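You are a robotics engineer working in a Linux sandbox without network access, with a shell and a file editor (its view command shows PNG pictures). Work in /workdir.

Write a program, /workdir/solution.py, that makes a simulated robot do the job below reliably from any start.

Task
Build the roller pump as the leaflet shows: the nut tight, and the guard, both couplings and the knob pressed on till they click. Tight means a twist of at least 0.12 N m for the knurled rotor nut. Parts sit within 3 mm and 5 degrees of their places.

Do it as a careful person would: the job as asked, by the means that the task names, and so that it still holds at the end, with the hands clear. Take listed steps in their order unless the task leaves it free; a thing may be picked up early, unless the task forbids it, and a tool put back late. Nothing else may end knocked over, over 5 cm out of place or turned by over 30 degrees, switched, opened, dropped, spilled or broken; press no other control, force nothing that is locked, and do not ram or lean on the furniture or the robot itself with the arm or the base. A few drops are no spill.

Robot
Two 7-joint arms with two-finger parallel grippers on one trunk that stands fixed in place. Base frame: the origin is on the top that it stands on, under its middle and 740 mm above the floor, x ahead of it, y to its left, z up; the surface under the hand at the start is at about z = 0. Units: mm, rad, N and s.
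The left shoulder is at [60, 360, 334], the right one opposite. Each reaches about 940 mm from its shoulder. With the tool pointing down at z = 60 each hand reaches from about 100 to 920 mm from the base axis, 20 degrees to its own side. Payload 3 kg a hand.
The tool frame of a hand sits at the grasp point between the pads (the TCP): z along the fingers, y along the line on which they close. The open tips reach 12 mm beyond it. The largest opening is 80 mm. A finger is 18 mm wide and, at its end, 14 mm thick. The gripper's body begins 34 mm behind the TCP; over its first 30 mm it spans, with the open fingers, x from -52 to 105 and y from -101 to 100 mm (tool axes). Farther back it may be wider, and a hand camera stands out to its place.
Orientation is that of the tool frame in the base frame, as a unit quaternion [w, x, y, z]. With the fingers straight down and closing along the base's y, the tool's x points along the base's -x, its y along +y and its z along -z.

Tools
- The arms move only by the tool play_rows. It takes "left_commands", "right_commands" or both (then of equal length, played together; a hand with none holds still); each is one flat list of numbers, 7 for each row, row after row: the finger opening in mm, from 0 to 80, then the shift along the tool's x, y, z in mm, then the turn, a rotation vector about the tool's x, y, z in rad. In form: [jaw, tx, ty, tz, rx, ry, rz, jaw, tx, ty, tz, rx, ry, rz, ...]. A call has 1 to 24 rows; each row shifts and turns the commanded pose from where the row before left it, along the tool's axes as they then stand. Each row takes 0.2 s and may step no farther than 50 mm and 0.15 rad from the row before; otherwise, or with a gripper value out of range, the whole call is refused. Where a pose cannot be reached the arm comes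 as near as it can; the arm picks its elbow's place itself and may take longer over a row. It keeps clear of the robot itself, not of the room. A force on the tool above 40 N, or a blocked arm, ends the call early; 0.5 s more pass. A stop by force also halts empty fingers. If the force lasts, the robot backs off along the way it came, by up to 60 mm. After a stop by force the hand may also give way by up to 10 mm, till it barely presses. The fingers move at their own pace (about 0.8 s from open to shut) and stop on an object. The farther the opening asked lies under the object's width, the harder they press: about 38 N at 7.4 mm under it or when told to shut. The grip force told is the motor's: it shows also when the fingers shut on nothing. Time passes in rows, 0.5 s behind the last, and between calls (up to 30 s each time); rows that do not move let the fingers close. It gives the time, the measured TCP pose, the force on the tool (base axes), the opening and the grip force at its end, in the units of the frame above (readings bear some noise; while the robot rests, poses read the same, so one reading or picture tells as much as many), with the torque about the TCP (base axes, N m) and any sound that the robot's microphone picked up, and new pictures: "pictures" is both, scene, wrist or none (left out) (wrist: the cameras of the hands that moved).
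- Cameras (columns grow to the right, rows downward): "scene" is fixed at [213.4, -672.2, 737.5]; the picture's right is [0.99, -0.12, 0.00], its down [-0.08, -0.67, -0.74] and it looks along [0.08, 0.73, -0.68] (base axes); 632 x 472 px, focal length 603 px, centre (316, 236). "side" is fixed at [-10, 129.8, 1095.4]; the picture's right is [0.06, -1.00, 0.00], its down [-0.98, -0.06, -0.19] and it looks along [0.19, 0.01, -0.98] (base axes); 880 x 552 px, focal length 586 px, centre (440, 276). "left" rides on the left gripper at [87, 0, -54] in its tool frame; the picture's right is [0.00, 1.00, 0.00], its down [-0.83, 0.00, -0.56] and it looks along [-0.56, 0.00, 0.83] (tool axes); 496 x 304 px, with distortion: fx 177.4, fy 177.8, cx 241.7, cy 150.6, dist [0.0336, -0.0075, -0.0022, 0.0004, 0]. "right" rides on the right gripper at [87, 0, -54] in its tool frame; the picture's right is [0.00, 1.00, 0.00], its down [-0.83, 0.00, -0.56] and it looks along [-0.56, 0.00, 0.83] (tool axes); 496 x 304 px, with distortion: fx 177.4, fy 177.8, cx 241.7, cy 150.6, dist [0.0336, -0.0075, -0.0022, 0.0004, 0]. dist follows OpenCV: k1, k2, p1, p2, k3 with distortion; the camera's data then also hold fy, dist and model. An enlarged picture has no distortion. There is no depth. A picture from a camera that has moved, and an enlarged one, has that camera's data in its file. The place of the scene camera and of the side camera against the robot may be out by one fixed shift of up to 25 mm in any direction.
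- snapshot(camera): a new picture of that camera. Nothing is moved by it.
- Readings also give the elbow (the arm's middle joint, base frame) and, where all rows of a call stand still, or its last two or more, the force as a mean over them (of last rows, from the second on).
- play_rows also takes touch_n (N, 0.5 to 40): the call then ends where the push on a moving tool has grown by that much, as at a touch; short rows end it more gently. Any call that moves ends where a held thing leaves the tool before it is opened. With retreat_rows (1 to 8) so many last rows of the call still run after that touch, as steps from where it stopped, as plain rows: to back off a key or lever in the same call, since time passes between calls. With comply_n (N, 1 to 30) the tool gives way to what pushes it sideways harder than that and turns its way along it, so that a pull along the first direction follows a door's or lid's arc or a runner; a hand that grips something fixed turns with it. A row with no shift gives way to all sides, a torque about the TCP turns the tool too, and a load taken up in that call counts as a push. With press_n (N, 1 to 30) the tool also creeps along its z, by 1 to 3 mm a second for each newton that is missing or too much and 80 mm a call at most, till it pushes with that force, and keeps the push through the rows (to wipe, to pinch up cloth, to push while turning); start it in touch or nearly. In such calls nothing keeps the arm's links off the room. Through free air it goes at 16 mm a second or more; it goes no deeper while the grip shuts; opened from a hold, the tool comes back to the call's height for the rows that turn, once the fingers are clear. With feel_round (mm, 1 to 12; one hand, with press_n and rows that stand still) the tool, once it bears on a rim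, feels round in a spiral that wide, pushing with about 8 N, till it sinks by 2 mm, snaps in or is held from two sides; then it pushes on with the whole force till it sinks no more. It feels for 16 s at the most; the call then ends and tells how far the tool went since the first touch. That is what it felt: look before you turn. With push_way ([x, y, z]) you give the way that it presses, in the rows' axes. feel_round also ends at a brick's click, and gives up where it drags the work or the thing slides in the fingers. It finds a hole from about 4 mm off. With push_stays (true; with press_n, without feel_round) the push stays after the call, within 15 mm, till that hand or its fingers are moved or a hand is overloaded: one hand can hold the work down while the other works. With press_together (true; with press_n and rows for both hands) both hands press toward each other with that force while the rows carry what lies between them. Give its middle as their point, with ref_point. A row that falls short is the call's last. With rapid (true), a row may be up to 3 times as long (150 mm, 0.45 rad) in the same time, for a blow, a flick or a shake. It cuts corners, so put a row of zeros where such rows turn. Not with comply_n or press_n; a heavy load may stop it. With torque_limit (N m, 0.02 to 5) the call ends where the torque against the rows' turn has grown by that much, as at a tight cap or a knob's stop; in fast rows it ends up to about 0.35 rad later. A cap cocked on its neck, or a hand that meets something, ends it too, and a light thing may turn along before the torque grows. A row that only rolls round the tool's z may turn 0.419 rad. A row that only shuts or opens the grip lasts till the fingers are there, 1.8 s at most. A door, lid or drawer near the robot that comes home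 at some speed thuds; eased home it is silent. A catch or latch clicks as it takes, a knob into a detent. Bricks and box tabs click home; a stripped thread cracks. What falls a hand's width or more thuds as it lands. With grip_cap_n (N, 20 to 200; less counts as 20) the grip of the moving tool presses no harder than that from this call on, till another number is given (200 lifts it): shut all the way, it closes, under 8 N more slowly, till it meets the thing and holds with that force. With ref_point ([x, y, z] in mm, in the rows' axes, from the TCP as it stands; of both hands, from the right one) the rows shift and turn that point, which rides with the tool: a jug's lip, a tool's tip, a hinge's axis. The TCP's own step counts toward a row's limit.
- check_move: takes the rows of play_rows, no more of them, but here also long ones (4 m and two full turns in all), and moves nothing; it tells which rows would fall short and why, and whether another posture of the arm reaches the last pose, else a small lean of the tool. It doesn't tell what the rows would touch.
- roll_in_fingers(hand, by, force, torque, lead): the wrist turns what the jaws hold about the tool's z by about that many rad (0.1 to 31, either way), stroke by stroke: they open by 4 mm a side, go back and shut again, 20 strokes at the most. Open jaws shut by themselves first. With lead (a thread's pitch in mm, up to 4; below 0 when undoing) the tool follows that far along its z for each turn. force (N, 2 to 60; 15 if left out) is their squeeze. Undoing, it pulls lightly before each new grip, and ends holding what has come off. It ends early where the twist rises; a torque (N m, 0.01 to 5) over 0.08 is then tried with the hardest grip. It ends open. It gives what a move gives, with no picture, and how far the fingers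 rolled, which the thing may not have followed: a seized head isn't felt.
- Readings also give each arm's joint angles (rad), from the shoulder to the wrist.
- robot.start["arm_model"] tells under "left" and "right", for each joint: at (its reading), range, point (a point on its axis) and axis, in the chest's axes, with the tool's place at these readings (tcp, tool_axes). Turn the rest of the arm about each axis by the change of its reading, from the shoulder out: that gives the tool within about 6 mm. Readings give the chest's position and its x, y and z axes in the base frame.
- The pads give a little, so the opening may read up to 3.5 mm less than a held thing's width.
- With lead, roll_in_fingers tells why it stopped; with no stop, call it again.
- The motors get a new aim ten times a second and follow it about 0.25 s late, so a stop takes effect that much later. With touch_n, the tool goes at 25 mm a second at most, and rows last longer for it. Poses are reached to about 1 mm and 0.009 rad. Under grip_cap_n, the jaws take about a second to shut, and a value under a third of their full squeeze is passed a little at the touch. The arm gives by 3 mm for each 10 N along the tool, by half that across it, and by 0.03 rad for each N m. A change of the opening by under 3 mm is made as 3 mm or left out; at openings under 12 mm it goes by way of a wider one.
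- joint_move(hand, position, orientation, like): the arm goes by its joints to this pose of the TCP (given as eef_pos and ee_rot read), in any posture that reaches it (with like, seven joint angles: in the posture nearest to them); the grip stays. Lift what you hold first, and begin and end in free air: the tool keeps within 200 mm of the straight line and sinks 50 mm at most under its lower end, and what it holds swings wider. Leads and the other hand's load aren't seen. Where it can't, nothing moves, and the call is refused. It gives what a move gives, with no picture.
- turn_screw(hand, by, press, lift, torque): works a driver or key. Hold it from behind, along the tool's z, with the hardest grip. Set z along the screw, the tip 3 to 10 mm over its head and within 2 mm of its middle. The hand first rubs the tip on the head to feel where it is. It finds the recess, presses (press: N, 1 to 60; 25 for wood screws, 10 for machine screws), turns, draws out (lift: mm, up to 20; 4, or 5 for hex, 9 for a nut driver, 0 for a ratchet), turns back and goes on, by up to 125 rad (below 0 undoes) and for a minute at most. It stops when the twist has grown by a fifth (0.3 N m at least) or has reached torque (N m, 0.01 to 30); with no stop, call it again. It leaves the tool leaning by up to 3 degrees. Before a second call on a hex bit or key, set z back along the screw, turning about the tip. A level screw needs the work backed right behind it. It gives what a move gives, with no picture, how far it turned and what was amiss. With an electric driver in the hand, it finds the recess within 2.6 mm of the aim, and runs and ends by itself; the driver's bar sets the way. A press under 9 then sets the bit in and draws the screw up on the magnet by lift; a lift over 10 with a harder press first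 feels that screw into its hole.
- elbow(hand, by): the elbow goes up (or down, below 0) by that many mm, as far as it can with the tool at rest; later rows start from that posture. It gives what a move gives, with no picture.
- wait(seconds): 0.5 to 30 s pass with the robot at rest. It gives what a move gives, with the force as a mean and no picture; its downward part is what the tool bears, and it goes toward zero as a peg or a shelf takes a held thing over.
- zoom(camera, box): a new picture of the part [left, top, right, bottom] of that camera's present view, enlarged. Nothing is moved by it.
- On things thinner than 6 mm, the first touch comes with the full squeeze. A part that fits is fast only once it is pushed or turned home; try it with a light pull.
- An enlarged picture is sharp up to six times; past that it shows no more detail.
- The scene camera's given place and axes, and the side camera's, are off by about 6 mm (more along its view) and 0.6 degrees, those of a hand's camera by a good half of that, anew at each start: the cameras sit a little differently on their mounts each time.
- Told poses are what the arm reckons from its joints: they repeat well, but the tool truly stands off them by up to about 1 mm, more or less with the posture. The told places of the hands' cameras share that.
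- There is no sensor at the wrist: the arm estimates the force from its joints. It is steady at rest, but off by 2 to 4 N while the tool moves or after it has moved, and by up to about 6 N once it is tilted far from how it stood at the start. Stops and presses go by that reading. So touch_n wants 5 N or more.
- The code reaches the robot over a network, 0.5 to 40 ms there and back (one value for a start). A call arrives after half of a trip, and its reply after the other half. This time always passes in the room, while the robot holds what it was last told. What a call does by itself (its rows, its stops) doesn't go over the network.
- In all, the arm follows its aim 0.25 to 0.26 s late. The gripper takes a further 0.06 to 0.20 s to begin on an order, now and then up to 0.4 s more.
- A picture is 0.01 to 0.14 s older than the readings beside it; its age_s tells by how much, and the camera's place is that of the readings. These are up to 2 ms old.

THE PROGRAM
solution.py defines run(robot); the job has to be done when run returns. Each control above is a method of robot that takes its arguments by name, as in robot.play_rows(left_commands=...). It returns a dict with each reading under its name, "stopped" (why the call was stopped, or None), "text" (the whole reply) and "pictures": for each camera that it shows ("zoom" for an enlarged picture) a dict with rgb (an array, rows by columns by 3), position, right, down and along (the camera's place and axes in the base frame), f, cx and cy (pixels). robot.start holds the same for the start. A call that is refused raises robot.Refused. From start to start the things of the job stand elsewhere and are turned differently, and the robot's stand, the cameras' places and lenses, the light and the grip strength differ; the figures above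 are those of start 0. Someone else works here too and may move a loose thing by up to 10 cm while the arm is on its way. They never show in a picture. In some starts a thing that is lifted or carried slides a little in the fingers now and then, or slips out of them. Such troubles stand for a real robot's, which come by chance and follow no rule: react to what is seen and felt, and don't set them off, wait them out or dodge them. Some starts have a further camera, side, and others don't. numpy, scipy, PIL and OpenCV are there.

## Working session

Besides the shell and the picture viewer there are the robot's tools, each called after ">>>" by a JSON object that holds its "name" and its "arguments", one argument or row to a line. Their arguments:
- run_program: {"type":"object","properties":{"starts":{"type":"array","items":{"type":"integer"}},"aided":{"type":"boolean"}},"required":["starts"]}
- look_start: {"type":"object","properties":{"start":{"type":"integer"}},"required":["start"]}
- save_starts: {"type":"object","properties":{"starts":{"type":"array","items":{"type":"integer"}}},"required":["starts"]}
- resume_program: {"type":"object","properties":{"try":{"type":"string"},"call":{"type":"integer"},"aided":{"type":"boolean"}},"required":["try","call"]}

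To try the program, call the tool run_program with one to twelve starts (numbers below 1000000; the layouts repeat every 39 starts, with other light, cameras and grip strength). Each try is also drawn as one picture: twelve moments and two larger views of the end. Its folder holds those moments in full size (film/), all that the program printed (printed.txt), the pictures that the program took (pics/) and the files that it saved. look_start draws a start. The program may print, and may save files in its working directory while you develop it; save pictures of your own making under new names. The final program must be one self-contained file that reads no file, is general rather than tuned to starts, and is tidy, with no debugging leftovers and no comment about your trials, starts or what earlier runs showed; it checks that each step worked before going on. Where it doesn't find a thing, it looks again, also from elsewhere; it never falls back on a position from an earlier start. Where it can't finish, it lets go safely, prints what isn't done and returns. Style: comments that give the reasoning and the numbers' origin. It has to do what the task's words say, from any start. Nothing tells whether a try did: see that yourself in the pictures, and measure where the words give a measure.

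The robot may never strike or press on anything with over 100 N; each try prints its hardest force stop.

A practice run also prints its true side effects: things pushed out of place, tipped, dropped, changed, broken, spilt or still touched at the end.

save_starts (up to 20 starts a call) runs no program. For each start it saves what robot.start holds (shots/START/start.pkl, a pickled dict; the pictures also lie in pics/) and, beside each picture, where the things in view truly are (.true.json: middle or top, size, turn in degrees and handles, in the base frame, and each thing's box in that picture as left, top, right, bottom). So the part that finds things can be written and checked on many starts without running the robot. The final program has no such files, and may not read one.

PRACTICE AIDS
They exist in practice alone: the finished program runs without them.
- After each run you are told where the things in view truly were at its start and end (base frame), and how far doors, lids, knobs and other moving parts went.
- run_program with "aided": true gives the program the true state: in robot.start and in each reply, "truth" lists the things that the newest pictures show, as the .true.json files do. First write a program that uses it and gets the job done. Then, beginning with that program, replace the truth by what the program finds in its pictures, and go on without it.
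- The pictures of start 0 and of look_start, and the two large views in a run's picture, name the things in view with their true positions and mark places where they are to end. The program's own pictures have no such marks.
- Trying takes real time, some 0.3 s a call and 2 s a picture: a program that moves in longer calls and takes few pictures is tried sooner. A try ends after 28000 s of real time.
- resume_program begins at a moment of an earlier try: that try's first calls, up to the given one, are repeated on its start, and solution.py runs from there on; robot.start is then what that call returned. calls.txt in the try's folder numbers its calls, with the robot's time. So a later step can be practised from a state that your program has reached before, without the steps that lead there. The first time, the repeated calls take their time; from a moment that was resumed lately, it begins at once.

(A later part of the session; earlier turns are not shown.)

```bash
cd /workdir; mkdir -p dev view; cat > dev/overview.py <<'E'
import pickle, json, numpy as np, cv2, sys
from collections import Counter
allnames=Counter()
for s in range(39):
    st=pickle.load(open(f'shots/{s}/start.pkl','rb'))
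    things={}
    for c in st['pictures']:
        t=json.load(open(f'shots/{s}/pics/000_{c}.true.json'))
        for th in t['things']:
            things[(th['name'],tuple(th['centre']))]=th
    print('START',s,list(st['pictures']),'L',st['left_eef_pos'],'R',st['right_eef_pos'],'chest',st['chest position'], st['chest axes'][0])
    print('   ', '; '.join(f"{n} {int(c[0])},{int(c[1])},{int(c[2])} y{th['yaw']:.0f}"+(f" t{th['tilt']}" if th['tilt'] else '') for (n,c),th in sorted(things.items())))
    for (n,c),th in things.items(): allnames[(n,tuple(th['size']),th['tilt'])]+=1
for k,v in sorted(allnames.items()): print(k,v)
E
python3 dev/overview.py
```

```text
START 0 ['scene', 'right', 'left', 'side'] L [425.7, 405.3, 374.1] R [485.2, -8.1, 278.0] chest [0.1, 0.2, 334.1] [1.0, 0.0004, 0.0]
    hose cassette 357,73,25 y-58; inlet coupling 140,176,9 y157 t90; knurled rotor nut 438,219,7 y-84; nylon roller 91,52,9 y-134; nylon roller 240,258,9 y47; nylon roller 289,275,9 y88; nylon roller 493,401,9 y140; outlet coupling 304,-74,9 y-158 t90; pump leaflet 573,34,133 y-89; pump rotor 331,211,16 y114; reading knob 385,640,9 y90; rotor guard 249,-219,12 y166; rotor plate 193,341,4 y-87; speed knob 382,-204,9 y48; thumb nut 310,555,9 y90; thumb nut 310,620,9 y90
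START 1 ['scene', 'right', 'left', 'side'] L [644.9, 155.6, 382.8] R [494.5, -398.5, 341.1] chest [-0.1, -0.0, 334.1] [1.0, 0.0004, 0.0]
    hose cassette 432,-198,25 y-21; inlet coupling 385,-18,9 y164 t90; knurled rotor nut 205,5,7 y-106; nylon roller 300,221,9 y98; nylon roller 335,69,9 y58; nylon roller 350,135,9 y163; nylon roller 457,-5,9 y-2; outlet coupling 323,-473,9 y107 t90; pump leaflet 619,-150,133 y-90; pump rotor 177,-92,16 y-102; rotor guard 336,-361,12 y-89; rotor plate 202,64,4 y80; speed knob 247,-335,9 y-31
START 2 ['scene', 'right', 'left', 'side'] L [616.0, 92.7, 281.0] R [539.9, -296.1, 376.9] chest [-0.1, 0.1, 334.0] [1.0, 0.0, 0.0]
    hose cassette 392,-76,25 y46; inlet coupling 202,-272,9 y154 t90; knurled rotor nut 54,-105,7 y-86; nylon roller 242,61,9 y34; nylon roller 354,48,9 y-59; nylon roller 398,265,9 y-4; nylon roller 446,66,9 y122; outlet coupling 503,-507,9 y100 t90; pump leaflet 617,-179,133 y-88; pump rotor 492,146,16 y94; rotor guard 359,-339,12 y1; rotor plate 180,-54,4 y-65; speed knob 327,-468,9 y173
START 3 ['scene', 'right', 'left', 'side'] L [621.1, 217.0, 308.1] R [587.5, -305.6, 343.6] chest [0.1, 0.2, 334.0] [1.0, 0.0, 0.0]
    hose cassette 412,-108,25 y-29; inlet coupling 343,15,9 y-108 t90; knurled rotor nut 145,-79,7 y1; nylon roller 146,72,9 y41; nylon roller 199,129,9 y-77; nylon roller 387,19,9 y157; nylon roller 418,81,9 y41; outlet coupling 258,-233,9 y-54 t90; pump leaflet 615,29,133 y-88; pump rotor 114,7,16 y-57; rotor guard 247,-422,12 y139; rotor plate 200,285,4 y-45; speed knob 533,-247,9 y-160
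START 4 ['scene', 'right', 'left', 'side'] L [527.4, 443.3, 353.4] R [542.0, -75.2, 295.8] chest [-0.2, 0.1, 334.2] [1.0, 0.0, 0.0]
    hose cassette 71,144,25 y-49; inlet coupling 455,-26,9 y-112 t90; knurled rotor nut 423,135,7 y169; nylon roller 146,272,9 y43; nylon roller 262,-116,9 y23; nylon roller 348,-176,9 y28; nylon roller 498,296,9 y157; outlet coupling 123,-18,9 y59 t90; pump leaflet 598,-74,133 y-92; pump rotor 328,338,16 y-13; reading knob 435,640,9 y90; rotor guard 123,-170,12 y85; rotor plate 341,223,4 y97; speed knob 310,-130,9 y-2; thumb nut 360,555,9 y90; thumb nut 360,620,9 y90
START 5 ['scene', 'right', 'left', 'side'] L [657.3, 170.7, 301.7] R [427.7, -302.1, 376.1] chest [-0.3, 0.0, 333.7] [1.0, 0.0, 0.0]
    hose cassette 432,-21,25 y107; inlet coupling 398,-207,9 y-171 t90; knurled rotor nut 186,-28,7 y-128; nylon roller 97,21,9 y-40; nylon roller 247,13,9 y175; nylon roller 296,35,9 y-141; nylon roller 488,132,9 y-82; outlet coupling 175,-362,9 y-121 t90; pump leaflet 624,-142,133 y-90; pump rotor 208,169,16 y174; rotor guard 270,-345,12 y107; rotor plate 396,110,4 y-164; speed knob 465,-372,9 y149
START 6 ['scene', 'right', 'left', 'side'] L [526.8, 354.1, 306.0] R [532.3, -83.6, 321.6] chest [-0.0, -0.0, 334.2] [1.0, 0.0, 0.0]
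    hose cassette 416,25,25 y-167; inlet coupling 414,-80,9 y-31 t90; knurled rotor nut 292,340,7 y-127; nylon roller 140,-20,9 y14; nylon roller 210,82,9 y175; nylon roller 250,133,9 y75; nylon roller 449,-179,9 y16; outlet coupling 432,-237,9 y-117 t90; pump leaflet 619,-50,133 y-90; pump rotor 225,383,16 y-110; reading knob 435,540,9 y90; rotor guard 111,-158,12 y125; rotor plate 346,131,4 y-176; speed knob 342,-273,9 y-158; thumb nut 360,455,9 y90; thumb nut 360,520,9 y90
START 7 ['scene', 'right', 'left', 'side'] L [587.1, 198.9, 331.3] R [587.9, -265.8, 292.5] chest [0.1, 0.1, 333.9] [1.0, 0.0, 0.0]
    hose cassette 407,-155,25 y-15; inlet coupling 461,95,9 y-31 t90; knurled rotor nut 228,229,7 y-177; nylon roller 127,23,9 y88; nylon roller 367,-16,9 y141; nylon roller 380,159,9 y152; nylon roller 384,52,9 y-139; outlet coupling 320,126,9 y50 t90; pump leaflet 619,-50,133 y-90; pump rotor 117,-49,16 y98; rotor guard 227,-233,12 y-95; rotor plate 163,166,4 y-127; speed knob 338,-280,9 y-118
START 8 ['scene', 'right', 'left', 'side'] L [583.8, 117.6, 372.1] R [458.0, -426.3, 366.0] chest [-0.0, -0.1, 334.0] [1.0, 0.0004, 0.0]
    hose cassette 292,-202,25 y171; inlet coupling 321,-387,9 y27 t90; knurled rotor nut 11,256,7 y-16; nylon roller 252,309,9 y25; nylon roller 254,33,9 y-67; nylon roller 278,-81,9 y-131; nylon roller 291,181,9 y92; outlet coupling 306,70,9 y-30 t90; pump leaflet 521,-116,133 y-90; pump rotor 161,52,16 y14; rotor guard 202,-531,12 y-112; rotor plate 361,225,4 y32; speed knob 40,-229,9 y152
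START 9 ['scene', 'right', 'left', 'side'] L [575.5, 164.3, 348.6] R [459.4, -283.6, 372.9] chest [-0.1, 0.0, 334.1] [1.0, 0.0, 0.0]
    hose cassette 426,-156,25 y-85; inlet coupling 361,-331,9 y-104 t90; knurled rotor nut 278,19,7 y73; nylon roller 352,-24,9 y-138; nylon roller 382,54,9 y176; nylon roller 405,-15,9 y168; nylon roller 461,78,9 y76; outlet coupling 180,-271,9 y-112 t90; pump leaflet 619,-150,133 y-90; pump rotor 465,164,16 y122; rotor guard 175,-456,12 y-92; rotor plate 172,95,4 y-43; speed knob 303,-531,9 y164; thumb nut 360,355,9 y90
START 10 ['scene', 'right', 'left', 'side'] L [431.6, 546.6, 328.6] R [556.5, -6.5, 345.9] chest [0.1, -0.1, 333.9] [1.0, 0.0, 0.0]
    hose cassette 402,33,25 y-93; inlet coupling 314,-42,9 y-115 t90; knurled rotor nut 399,380,7 y-86; nylon roller 95,121,9 y-148; nylon roller 153,242,9 y-40; nylon roller 317,233,9 y-83; nylon roller 367,210,9 y116; outlet coupling 323,87,9 y-95 t90; pump leaflet 569,100,133 y-90; pump rotor 280,346,16 y101; reading knob 385,690,9 y90; rotor guard 146,-163,12 y156; rotor plate 189,416,4 y16; speed knob 181,-44,9 y8; thumb nut 310,605,9 y90; thumb nut 310,670,9 y90
START 11 ['scene', 'right', 'left', 'side'] L [575.9, 313.5, 306.2] R [621.4, -321.7, 359.0] chest [0.0, 0.0, 334.1] [1.0, 0.0, 0.0]
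    hose cassette 432,-58,25 y72; inlet coupling 395,118,9 y172 t90; knurled rotor nut 363,170,7 y89; nylon roller 203,244,9 y-8; nylon roller 279,155,9 y19; nylon roller 339,103,9 y-139; nylon roller 436,213,9 y-176; outlet coupling 487,-240,9 y171 t90; pump leaflet 622,-70,133 y-91; pump rotor 115,-151,16 y17; rotor guard 302,-265,12 y-115; rotor plate 370,344,4 y103; speed knob 453,-421,9 y-130; thumb nut 360,455,9 y90
START 12 ['scene', 'right', 'left', 'side'] L [645.8, 254.9, 303.0] R [634.2, -177.9, 286.5] chest [0.1, -0.0, 333.9] [1.0, 0.0, 0.0]
    hose cassette 215,-255,25 y146; inlet coupling 375,-61,9 y-33 t90; knurled rotor nut 368,202,7 y-128; nylon roller 197,107,9 y-134; nylon roller 362,118,9 y-64; nylon roller 414,202,9 y-83; nylon roller 425,109,9 y-94; outlet coupling 340,-221,9 y45 t90; pump leaflet 615,-46,133 y-90; pump rotor 240,275,16 y117; rotor guard 303,-470,12 y96; rotor plate 387,22,4 y64; speed knob 422,-308,9 y109
START 13 ['scene', 'right', 'left', 'side'] L [552.1, 336.9, 311.9] R [586.3, -143.4, 312.3] chest [-0.1, -0.0, 333.9] [1.0, 0.0, 0.0]
    hose cassette 431,-20,25 y107; inlet coupling 294,-142,9 y-36 t90; knurled rotor nut 373,200,7 y-29; nylon roller 143,171,9 y-78; nylon roller 250,199,9 y11; nylon roller 290,214,9 y98; nylon roller 461,256,9 y67; outlet coupling 229,-246,9 y-104 t90; pump leaflet 621,5,133 y-91; pump rotor 151,-1,16 y77; reading knob 435,640,9 y90; rotor guard 139,-114,12 y-154; rotor plate 454,135,4 y85; speed knob 420,-256,9 y-19; thumb nut 360,555,9 y90
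START 14 ['scene', 'right', 'left', 'side'] L [508.5, 193.4, 387.1] R [634.3, -213.7, 363.7] chest [0.1, -0.1, 334.1] [1.0, 0.0, 0.0]
    hose cassette 418,-109,25 y-135; inlet coupling 258,-222,9 y-17 t90; knurled rotor nut 380,2,7 y-105; nylon roller 85,48,9 y-128; nylon roller 326,156,9 y114; nylon roller 384,155,9 y133; nylon roller 457,78,9 y64; outlet coupling 430,-231,9 y172 t90; pump leaflet 619,-88,133 y-92; pump rotor 204,200,16 y-18; rotor guard 142,-185,12 y-51; rotor plate 282,366,4 y179; speed knob 303,-431,9 y14
START 15 ['scene', 'right', 'left', 'side'] L [603.3, 228.8, 353.4] R [473.6, -299.4, 278.8] chest [0.1, 0.0, 334.1] [1.0, 0.0004, 0.0]
    hose cassette 380,-57,25 y-96; inlet coupling 232,-198,9 y-178 t90; knurled rotor nut 226,149,7 y72; nylon roller 245,393,9 y-9; nylon roller 354,40,9 y39; nylon roller 355,237,9 y93; nylon roller 421,161,9 y-67; outlet coupling 107,2,9 y121 t90; pump leaflet 569,-50,133 y-90; pump rotor 300,117,16 y140; rotor guard 289,-368,12 y-52; rotor plate 152,240,4 y-9
START 16 ['scene', 'right', 'left', 'side'] L [463.2, 389.7, 350.8] R [591.5, -27.6, 311.8] chest [0.1, -0.2, 334.0] [1.0, 0.0004, 0.0]
    hose cassette 396,-148,25 y-91; inlet coupling 191,-56,9 y-29 t90; knurled rotor nut 388,237,7 y-168; nylon roller 106,38,9 y-85; nylon roller 192,215,9 y-86; nylon roller 325,90,9 y162; nylon roller 350,161,9 y156; outlet coupling 169,-287,9 y28 t90; pump leaflet 569,50,133 y-90; pump rotor 264,394,16 y133; reading knob 385,640,9 y90; rotor guard 272,-163,12 y-10; rotor plate 453,324,4 y-96; speed knob 302,-56,9 y-109; thumb nut 310,555,9 y90; thumb nut 310,620,9 y90
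START 17 ['scene', 'right', 'left', 'side'] L [479.9, 350.8, 315.1] R [575.8, -73.9, 299.7] chest [-0.0, -0.1, 334.2] [1.0, 0.0004, 0.0]
    hose cassette 380,7,25 y94; inlet coupling 318,-178,9 y-148 t90; knurled rotor nut 180,166,7 y47; nylon roller 328,-117,9 y102; nylon roller 423,208,9 y179; nylon roller 434,144,9 y57; nylon roller 480,264,9 y120; outlet coupling 401,-143,9 y-76 t90; pump leaflet 569,0,133 y-90; pump rotor 240,307,16 y-176; reading knob 385,590,9 y90; rotor guard 208,-182,12 y56; rotor plate 332,151,4 y-37; speed knob 337,-261,9 y-171; thumb nut 310,505,9 y90; thumb nut 310,570,9 y90
START 18 ['scene', 'right', 'left', 'side'] L [474.6, 231.6, 307.9] R [564.7, -192.0, 317.4] chest [0.0, 0.1, 334.0] [1.0, 0.0, 0.0]
    hose cassette 404,-25,25 y98; inlet coupling 469,-307,9 y-7 t90; knurled rotor nut 258,129,7 y86; nylon roller 141,-31,9 y-136; nylon roller 180,-91,9 y-159; nylon roller 330,126,9 y169; nylon roller 439,300,9 y-150; outlet coupling 512,-369,9 y110 t90; pump leaflet 615,-46,133 y-89; pump rotor 339,247,16 y129; reading knob 435,540,9 y90; rotor guard 405,-203,12 y-116; rotor plate 399,137,4 y-29; speed knob 354,-378,9 y-11; thumb nut 360,455,9 y90; thumb nut 360,520,9 y90
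START 19 ['scene', 'right', 'left', 'side'] L [499.3, 302.7, 358.3] R [622.7, -198.5, 357.8] chest [-0.0, 0.1, 334.1] [1.0, 0.0, 0.0]
    hose cassette 362,-36,25 y147; inlet coupling 406,91,9 y75 t90; knurled rotor nut 314,270,7 y-4; nylon roller 26,207,9 y-101; nylon roller 245,158,9 y35; nylon roller 336,159,9 y50; nylon roller 338,68,9 y-117; outlet coupling 321,-166,9 y-118 t90; pump leaflet 557,131,133 y-92; pump rotor 128,-143,16 y-116; rotor guard 481,-221,12 y-64; rotor plate 192,282,4 y8; speed knob 243,-257,9 y133; thumb nut 310,505,9 y90
START 20 ['scene', 'right', 'left', 'side'] L [440.6, 507.7, 326.0] R [621.9, 42.1, 288.0] chest [-0.0, 0.1, 333.9] [1.0, 0.0004, 0.0]
    hose cassette 303,382,25 y92; inlet coupling 193,250,9 y52 t90; knurled rotor nut 425,413,7 y-83; nylon roller 95,197,9 y-128; nylon roller 178,201,9 y-154; nylon roller 348,477,9 y65; nylon roller 375,233,9 y-130; outlet coupling 299,-244,9 y-44 t90; pump leaflet 574,199,133 y-90; pump rotor 163,76,16 y88; reading knob 435,740,9 y90; rotor guard 214,-107,12 y-133; rotor plate 191,371,4 y28; speed knob 488,-178,9 y28; thumb nut 360,655,9 y90; thumb nut 360,720,9 y90
START 21 ['scene', 'right', 'left', 'side'] L [504.0, 370.6, 355.9] R [482.3, -52.2, 369.6] chest [0.0, -0.1, 333.9] [1.0, 0.0, 0.0]
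    hose cassette 389,208,25 y79; inlet coupling 438,-273,9 y-147 t90; knurled rotor nut 220,376,7 y84; nylon roller 153,266,9 y-158; nylon roller 289,323,9 y-21; nylon roller 385,332,9 y122; nylon roller 386,-79,9 y-163; outlet coupling 451,-128,9 y-145 t90; pump leaflet 611,89,133 y-91; pump rotor 100,116,16 y-2; reading knob 435,640,9 y90; rotor guard 223,-213,12 y1; rotor plate 179,151,4 y-137; speed knob 321,-115,9 y-54; thumb nut 360,555,9 y90; thumb nut 360,620,9 y90
START 22 ['scene', 'right', 'left', 'side'] L [486.1, 394.4, 355.0] R [512.1, -88.6, 335.6] chest [-0.0, 0.1, 334.1] [1.0, 0.0004, 0.0]
    hose cassette 401,188,25 y97; inlet coupling 391,-306,9 y-171 t90; knurled rotor nut 238,361,7 y-89; nylon roller 289,338,9 y-64; nylon roller 300,288,9 y57; nylon roller 354,305,9 y22; nylon roller 397,34,9 y-46; outlet coupling 378,-28,9 y-45 t90; pump leaflet 622,35,133 y-91; pump rotor 129,128,16 y14; reading knob 435,640,9 y90; rotor guard 115,-119,12 y-179; rotor plate 430,411,4 y40; speed knob 361,-97,9 y-126; thumb nut 360,555,9 y90; thumb nut 360,620,9 y90
START 23 ['scene', 'right', 'left', 'side'] L [515.6, 265.9, 347.0] R [590.0, -180.4, 351.7] chest [-0.1, 0.0, 333.9] [1.0, 0.0, 0.0]
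    hose cassette 143,91,25 y149; inlet coupling 456,144,9 y-57 t90; knurled rotor nut 508,290,7 y71; nylon roller 94,200,9 y-159; nylon roller 268,249,9 y12; nylon roller 356,-148,9 y-77; nylon roller 422,246,9 y7; outlet coupling 245,-149,9 y-180 t90; pump leaflet 604,-133,133 y-92; pump rotor 540,224,16 y24; reading knob 435,540,9 y90; rotor guard 210,-314,12 y-89; rotor plate 335,118,4 y123; speed knob 391,-214,9 y59; thumb nut 360,455,9 y90; thumb nut 360,520,9 y90
START 24 ['scene', 'right', 'left', 'side'] L [544.1, 131.3, 282.8] R [535.9, -310.0, 303.5] chest [0.1, -0.0, 334.1] [1.0, 0.0004, 0.0]
    hose cassette 395,-64,25 y-89; inlet coupling 363,-379,9 y77 t90; knurled rotor nut 194,330,7 y-84; nylon roller 209,124,9 y100; nylon roller 236,82,9 y-64; nylon roller 281,232,9 y31; nylon roller 289,125,9 y17; outlet coupling 262,-353,9 y-27 t90; pump leaflet 563,-61,133 y-90; pump rotor 135,185,16 y-165; rotor guard 340,-201,12 y80; rotor plate 374,75,4 y-20; speed knob 420,-295,9 y-103
START 25 ['scene', 'right', 'left', 'side'] L [573.6, 37.8, 313.1] R [325.2, -404.5, 338.6] chest [0.0, 0.1, 334.1] [1.0, 0.0004, 0.0]
    hose cassette 416,-252,25 y-5; inlet coupling 431,-163,9 y51 t90; knurled rotor nut 434,-65,7 y79; nylon roller 266,34,9 y173; nylon roller 298,-46,9 y137; nylon roller 377,-97,9 y-128; nylon roller 391,-466,9 y-97; pump leaflet 609,-223,133 y-94; pump rotor 155,-88,16 y6; rotor guard 219,-437,12 y-168; rotor plate 213,122,4 y124; speed knob 345,-468,9 y-53; thumb nut 360,255,9 y90
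START 26 ['scene', 'right', 'left', 'side'] L [672.4, 44.5, 321.3] R [446.5, -309.6, 287.7] chest [-0.1, 0.0, 334.0] [1.0, 0.0, 0.0]
    hose cassette 436,-79,25 y93; inlet coupling 423,-237,9 y-94 t90; knurled rotor nut 273,134,7 y-19; nylon roller 146,27,9 y-83; nylon roller 212,348,9 y148; nylon roller 299,260,9 y-92; nylon roller 352,155,9 y-72; outlet coupling 489,-364,9 y21 t90; pump leaflet 622,-48,133 y-88; pump rotor 146,-54,16 y-99; rotor guard 115,-189,12 y-59; rotor plate 387,254,4 y-2; speed knob 365,-299,9 y-26
START 27 ['scene', 'right', 'left', 'side'] L [449.0, 357.3, 307.7] R [545.2, -127.9, 283.1] chest [-0.0, 0.0, 334.1] [1.0, 0.0004, 0.0]
    hose cassette 441,-62,25 y-107; inlet coupling 328,-102,9 y54 t90; knurled rotor nut 444,322,7 y-62; nylon roller 293,211,9 y44; nylon roller 399,401,9 y-104; nylon roller 411,249,9 y-30; nylon roller 452,225,9 y-101; outlet coupling 261,-149,9 y139 t90; pump leaflet 627,-17,133 y-90; pump rotor 196,268,16 y166; reading knob 435,590,9 y90; rotor guard 269,-286,12 y159; rotor plate 193,142,4 y-77; speed knob 439,-239,9 y58; thumb nut 360,505,9 y90; thumb nut 360,570,9 y90
START 28 ['scene', 'right', 'left', 'side'] L [479.5, 289.5, 284.9] R [599.8, -139.2, 358.1] chest [-0.0, 0.0, 334.2] [1.0, 0.0, 0.0]
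    hose cassette 377,16,25 y-97; inlet coupling 211,89,9 y2 t90; knurled rotor nut 163,-56,7 y168; nylon roller 269,108,9 y113; nylon roller 373,-88,9 y-57; nylon roller 385,329,9 y-91; nylon roller 462,-48,9 y-86; outlet coupling 376,-190,9 y111 t90; pump leaflet 603,39,133 y-86; pump rotor 438,159,16 y-79; reading knob 435,540,9 y90; rotor guard 296,-375,12 y-10; rotor plate 197,237,4 y43; speed knob 524,-411,9 y83; thumb nut 360,455,9 y90; thumb nut 360,520,9 y90
START 29 ['scene', 'right', 'left', 'side'] L [589.4, 79.7, 321.9] R [586.8, -339.6, 354.8] chest [-0.2, -0.0, 333.9] [1.0, 0.0, 0.0]
    hose cassette 443,-127,25 y-73; inlet coupling 294,16,9 y160 t90; knurled rotor nut 276,190,7 y-125; nylon roller 158,108,9 y173; nylon roller 321,79,9 y162; nylon roller 417,-2,9 y-179; nylon roller 451,37,9 y-103; outlet coupling 365,-477,9 y-132 t90; pump leaflet 623,-128,133 y-89; pump rotor 145,-110,16 y48; rotor guard 356,-305,12 y-133; rotor plate 190,16,4 y171; speed knob 267,-427,9 y88
START 30 ['scene', 'right', 'left', 'side'] L [497.3, 162.7, 372.0] R [619.2, -188.1, 292.0] chest [-0.0, 0.0, 334.1] [1.0, 0.0, 0.0]
    hose cassette 423,-97,25 y-91; inlet coupling 330,-226,9 y-32 t90; knurled rotor nut 398,235,7 y-36; nylon roller 185,311,9 y-149; nylon roller 242,-173,9 y115; nylon roller 328,-155,9 y-26; nylon roller 449,230,9 y-64; outlet coupling 416,47,9 y20 t90; pump leaflet 597,-10,133 y-88; pump rotor 102,172,16 y-16; rotor guard 218,-266,12 y-75; rotor plate 414,154,4 y136; speed knob 156,-102,9 y-60
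START 31 ['scene', 'right', 'left', 'side'] L [413.1, 447.5, 354.0] R [481.5, -58.7, 384.4] chest [-0.0, 0.1, 334.0] [1.0, 0.0, 0.0]
    hose cassette 414,4,25 y65; inlet coupling 446,117,9 y-65 t90; knurled rotor nut 328,175,7 y132; nylon roller 153,238,9 y24; nylon roller 276,221,9 y75; nylon roller 306,-225,9 y54; nylon roller 436,190,9 y-81; outlet coupling 122,-44,9 y-5 t90; pump leaflet 611,41,133 y-88; pump rotor 347,272,16 y151; reading knob 435,590,9 y90; rotor guard 494,-303,12 y73; rotor plate 475,307,4 y-44; speed knob 246,-236,9 y-54; thumb nut 360,505,9 y90; thumb nut 360,570,9 y90
START 32 ['scene', 'right', 'left', 'side'] L [589.3, 347.2, 372.0] R [614.6, -181.4, 357.9] chest [-0.1, -0.2, 334.1] [1.0, 0.0, 0.0]
    hose cassette 439,0,25 y65; inlet coupling 469,-178,9 y109 t90; knurled rotor nut 388,221,7 y-172; nylon roller 128,126,9 y-155; nylon roller 150,-90,9 y-91; nylon roller 228,151,9 y-80; nylon roller 464,265,9 y-159; outlet coupling 344,46,9 y-86 t90; pump leaflet 619,-50,133 y-90; pump rotor 332,123,16 y-84; reading knob 435,540,9 y90; rotor guard 272,-326,12 y127; rotor plate 250,213,4 y79; speed knob 187,-207,9 y-132; thumb nut 360,455,9 y90
START 33 ['scene', 'right', 'left', 'side'] L [542.2, 263.8, 315.0] R [676.6, -132.8, 337.1] chest [0.1, -0.1, 334.0] [1.0, 0.0, 0.0]
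    hose cassette 428,48,25 y-87; inlet coupling 513,-276,9 y156 t90; knurled rotor nut 412,219,7 y57; nylon roller 196,344,9 y-49; nylon roller 238,260,9 y161; nylon roller 302,418,9 y92; nylon roller 320,175,9 y-77; outlet coupling 260,-114,9 y-18 t90; pump leaflet 617,31,133 y-88; pump rotor 343,287,16 y14; rotor guard 405,-157,12 y-99; rotor plate 500,360,4 y98; speed knob 354,-271,9 y-123
START 34 ['scene', 'right', 'left', 'side'] L [643.0, 233.2, 386.4] R [530.1, -190.0, 341.4] chest [0.0, 0.2, 334.1] [1.0, 0.0004, 0.0]
    hose cassette 430,-43,25 y-88; inlet coupling 259,-277,9 y-172 t90; knurled rotor nut 272,319,7 y-113; nylon roller 117,-22,9 y77; nylon roller 213,274,9 y16; nylon roller 392,-226,9 y-4; nylon roller 424,61,9 y-158; outlet coupling 351,-72,9 y166 t90; pump leaflet 612,-39,133 y-91; pump rotor 459,340,16 y-88; rotor guard 376,-381,12 y-131; rotor plate 321,153,4 y-53; speed knob 292,-232,9 y-159
START 35 ['scene', 'right', 'left', 'side'] L [571.3, 357.3, 316.7] R [539.9, -148.0, 282.3] chest [-0.2, -0.0, 334.1] [1.0, 0.0, 0.0]
    hose cassette 303,-66,25 y-84; inlet coupling 252,-247,9 y29 t90; knurled rotor nut 218,142,7 y154; nylon roller 76,162,9 y-51; nylon roller 209,249,9 y-127; nylon roller 215,193,9 y137; nylon roller 215,311,9 y14; outlet coupling 203,-154,9 y175 t90; pump leaflet 514,-39,133 y-94; pump rotor 145,199,16 y-95; rotor guard 65,-158,12 y88; rotor plate 346,304,4 y-52; speed knob 156,-189,9 y160
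START 36 ['scene', 'right', 'left', 'side'] L [643.7, 254.7, 297.0] R [529.9, -200.9, 286.2] chest [-0.1, -0.1, 334.2] [1.0, 0.0004, 0.0]
    hose cassette 388,108,25 y58; inlet coupling 400,-209,9 y84 t90; knurled rotor nut 465,241,7 y-50; nylon roller 92,145,9 y-110; nylon roller 149,71,9 y-44; nylon roller 385,-153,9 y-30; nylon roller 474,-135,9 y-164; outlet coupling 206,-166,9 y-74 t90; pump leaflet 624,-129,133 y-91; pump rotor 288,256,16 y164; rotor guard 264,-268,12 y4; rotor plate 152,-98,4 y49; speed knob 475,-244,9 y-95; thumb nut 360,455,9 y90
START 37 ['scene', 'right', 'left', 'side'] L [606.9, 315.7, 309.1] R [504.4, -157.5, 301.5] chest [0.1, 0.0, 334.0] [1.0, 0.0004, 0.0]
    hose cassette 421,-52,25 y-93; inlet coupling 352,-404,9 y-34 t90; knurled rotor nut 336,89,7 y106; nylon roller 219,104,9 y-53; nylon roller 412,54,9 y-72; nylon roller 457,356,9 y-153; nylon roller 458,288,9 y-22; outlet coupling 210,-173,9 y-134 t90; pump leaflet 598,28,133 y-93; pump rotor 345,226,16 y-54; reading knob 435,540,9 y90; rotor guard 396,-255,12 y-8; rotor plate 305,313,4 y113; speed knob 440,-154,9 y-120; thumb nut 360,455,9 y90; thumb nut 360,520,9 y90
START 38 ['scene', 'right', 'left', 'side'] L [614.7, 158.6, 343.3] R [499.4, -328.6, 318.3] chest [0.1, 0.0, 334.0] [1.0, 0.0004, 0.0]
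    hose cassette 453,-48,25 y89; inlet coupling 501,-359,9 y-133 t90; knurled rotor nut 472,89,7 y175; nylon roller 112,207,9 y78; nylon roller 170,23,9 y66; nylon roller 328,114,9 y-31; nylon roller 369,-103,9 y-168; outlet coupling 360,-328,9 y-28 t90; pump leaflet 619,-63,133 y-90; pump rotor 93,-37,16 y60; rotor guard 235,-237,12 y-54; rotor plate 319,253,4 y-156; speed knob 433,-165,9 y-77
('hose cassette', (122.0, 96.0, 49.0), 0) 39
('inlet coupling', (17.0, 17.0, 29.0), 90) 39
('knurled rotor nut', (24.0, 24.0, 14.0), 0) 39
('nylon roller', (20.0, 20.0, 18.0), 0) 156
('outlet coupling', (17.0, 17.0, 29.0), 90) 38
('pump leaflet', (420.0, 193.0, 265.0), 0) 39
('pump rotor', (48.0, 48.0, 32.0), 0) 39
('reading knob', (19.0, 19.0, 17.0), 0) 17
('rotor guard', (96.0, 96.0, 24.0), 0) 39
('rotor plate', (48.0, 48.0, 8.0), 0) 39
('speed knob', (26.0, 26.0, 17.0), 0) 38
('thumb nut', (24.0, 24.0, 18.0), 0) 37
```

```bash
cd /workdir; cat > dev/mont.py <<'E'
import cv2, numpy as np, sys
def mont(paths, out, cols=2, scale=1.0, labels=None):
    ims=[cv2.imread(p) if isinstance(p,str) else p for p in paths]
    if scale!=1: ims=[cv2.resize(i,None,fx=scale,fy=scale,interpolation=cv2.INTER_CUBIC if scale>1 else cv2.INTER_AREA) for i in ims]
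    h=max(i.shape[0] for i in ims); w=max(i.shape[1] for i in ims)
    rows=(len(ims)+cols-1)//cols
    M=np.zeros((rows*h,cols*w,3),np.uint8)
    for k,i in enumerate(ims):
        if i.ndim==2: i=cv2.cvtColor(i,cv2.COLOR_GRAY2BGR)
        i=i.copy()
        if labels: cv2.putText(i,str(labels[k]),(4,14),0,0.5,(0,255,255),1)
        M[k//cols*h:k//cols*h+i.shape[0],k%cols*w:k%cols*w+i.shape[1]]=i
    cv2.imwrite(out,M)
if __name__=='__main__':
    out=sys.argv[1]; cols=int(sys.argv[2]); sc=float(sys.argv[3])
    mont(sys.argv[4:],out,cols,sc,labels=['/'.join(p.split('/')[-3:]).replace('/pics','') for p in sys.argv[4:]])
E
python3 dev/mont.py view/a.png 2 1 shots/{1,2,3,4,8,20}/pics/000_side.png
python3 dev/mont.py view/b.png 3 1 shots/{1,2,3,4,8,20}/pics/000_scene.png
```

```text
(no output)
```

View /workdir/view/a.png

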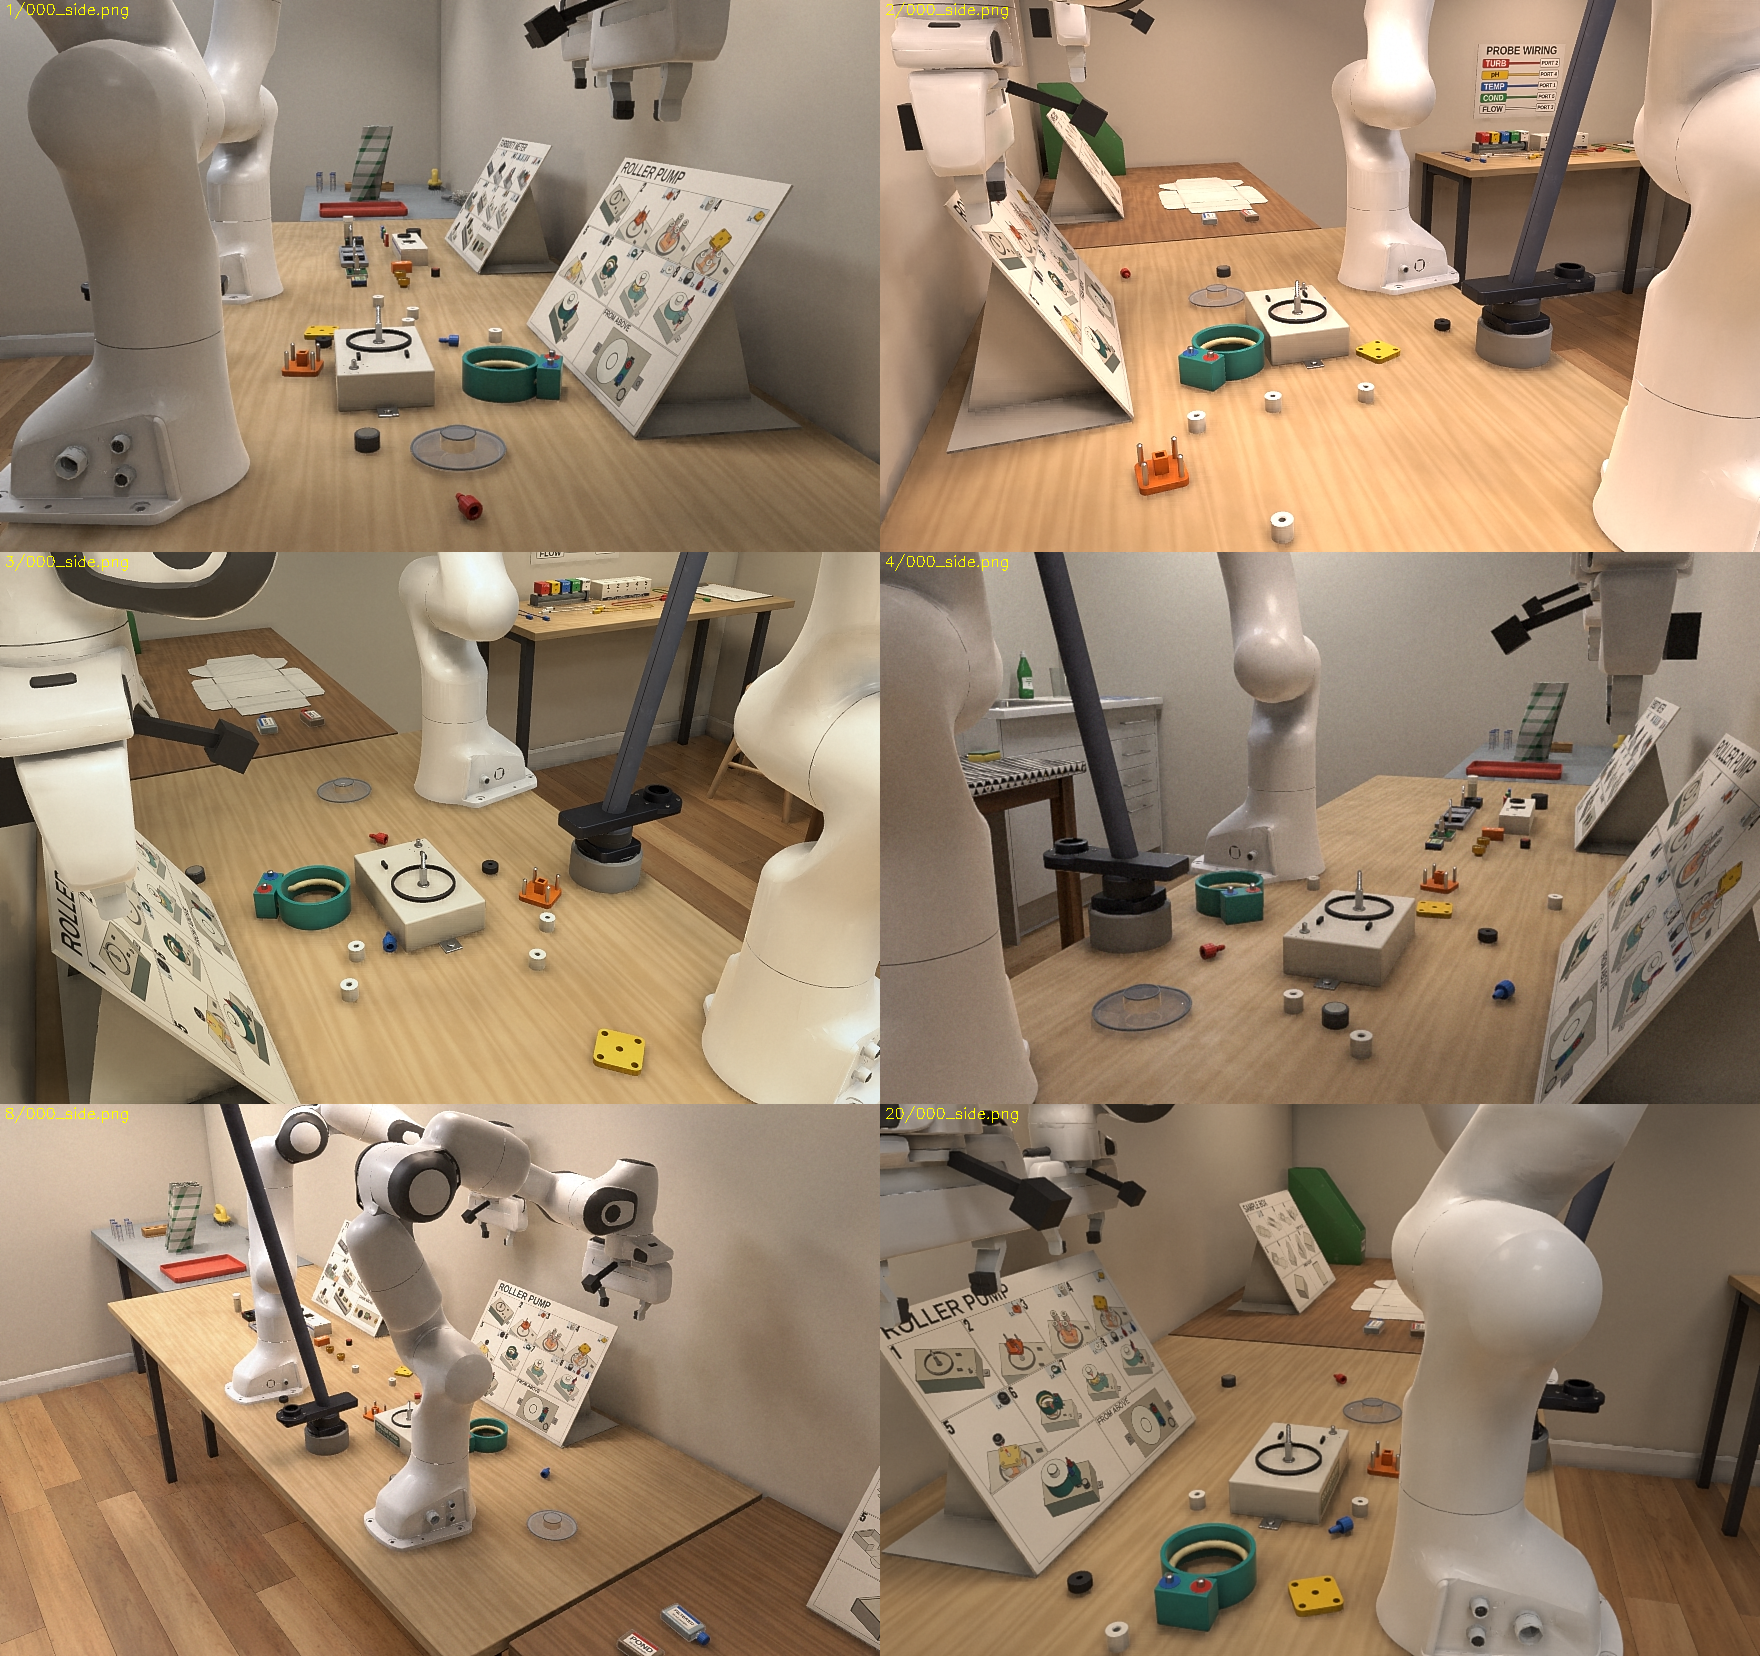

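View /workdir/view/b.png

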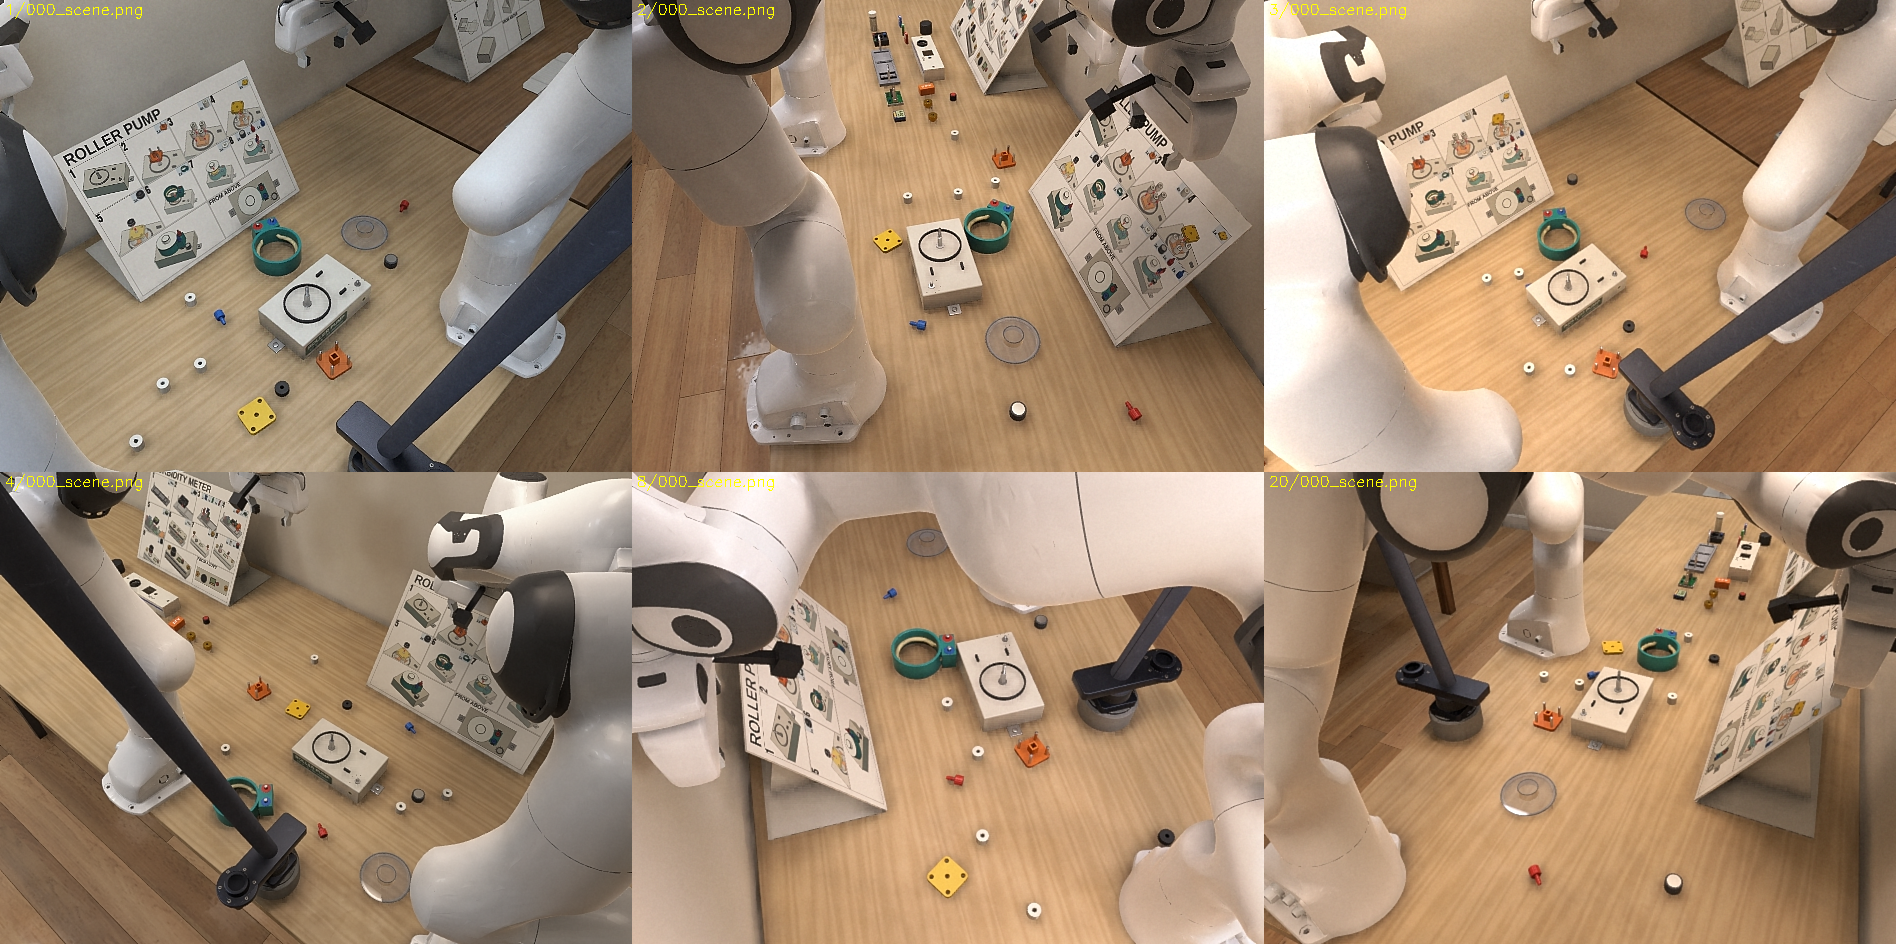

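```bash
cd /workdir; cat > dev/base.py <<'E'
import numpy as np, cv2, pickle, time
from scipy.spatial.transform import Rotation as Rot

def quat2R(q):
    return Rot.from_quat([q[1], q[2], q[3], q[0]]).as_matrix()
def R2quat(R):
    q = Rot.from_matrix(R).as_quat(); return [float(q[3]), float(q[0]), float(q[1]), float(q[2])]
DOWN = np.diag([-1., 1., -1.])
def Rz(a): return Rot.from_rotvec([0, 0, a]).as_matrix()
def Ry(a): return Rot.from_rotvec([0, a, 0]).as_matrix()
def Rx(a): return Rot.from_rotvec([a, 0, 0]).as_matrix()

class Arm:
    def __init__(s, robot, side):
        s.r = robot; s.side = side; s.last = robot.start
        s.p = np.array(robot.start[side + '_eef_pos'], float); s.R = quat2R(robot.start[side + '_ee_rot']); s.jaw = 80.
    def meas(s):
        return np.array(s.last[s.side + '_eef_pos'], float), quat2R(s.last[s.side + '_ee_rot'])
    def rows(s, p, R, jaw, step=45., turn=0.14, n=None):
        p = np.asarray(p, float)
        rv = Rot.from_matrix(s.R.T @ R).as_rotvec()
        if n is None: n = max(1, int(np.ceil(max(np.linalg.norm(p - s.p) / step, np.linalg.norm(rv) / turn))))
        out = []; Rc = s.R.copy(); dR = Rot.from_rotvec(rv / n).as_matrix()
        for i in range(n):
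            out.append([jaw, *(Rc.T @ (p - s.p) / n), *(rv / n)]); Rc = Rc @ dR
        return out
    def go(s, p, R=None, jaw=None, step=45., turn=0.14, hold=0, **kw):
        R = s.R if R is None else R; jaw = s.jaw if jaw is None else jaw
        rows = s.rows(p, R, jaw, step, turn) + [[jaw, 0, 0, 0, 0, 0, 0]] * hold
        kw.setdefault('pictures', 'none')
        for i in range(0, len(rows), 24):
            s.last = s.r.play_rows(**{s.side + '_commands': [float(v) for r in rows[i:i + 24] for v in r]}, **kw)
            if s.last['stopped']:
                print('STOP', s.last['text']); s.p, s.R = s.meas(); s.jaw = jaw; return s.last
        s.p = np.array(p, float); s.R = R; s.jaw = jaw
        return s.last
def save(pic, name):
    cv2.imwrite(name + '.png', pic['rgb'][:, :, ::-1])
    pickle.dump(pic, open(name + '.pkl', 'wb'))
E
cat dev/base.py > solution.py; cat >> solution.py <<'E'

def run(robot):
    r = Arm(robot, 'right'); l = Arm(robot, 'left')
    print(robot.start['truth'] if 'truth' in robot.start else None)
    # leaflet at 573,34,133
    o = r.go([400, 34, 300], DOWN @ Ry(-0.35)); print(o['text'])
    o = r.go([390, 34, 200], DOWN @ Ry(-0.35), pictures='both'); print(o['text'])
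    print({k:(v if k!='pictures' else list(v)) for k,v in o.items()})
    for i, box in enumerate([[100,20,250,140],[240,20,390,140],[100,120,250,240],[240,120,390,240],[80,0,420,260]]):
        z = robot.zoom(camera='right', box=box); print(z['text']); print({k:(v.shape if k=='rgb' else v) for k,v in z['pictures']['zoom'].items()})
    z = robot.zoom(camera='side', box=[430,210,570,300]); print(z['text'])
    z = robot.snapshot(camera='right'); print(z['text'])
E
```

```text
(no output)
```

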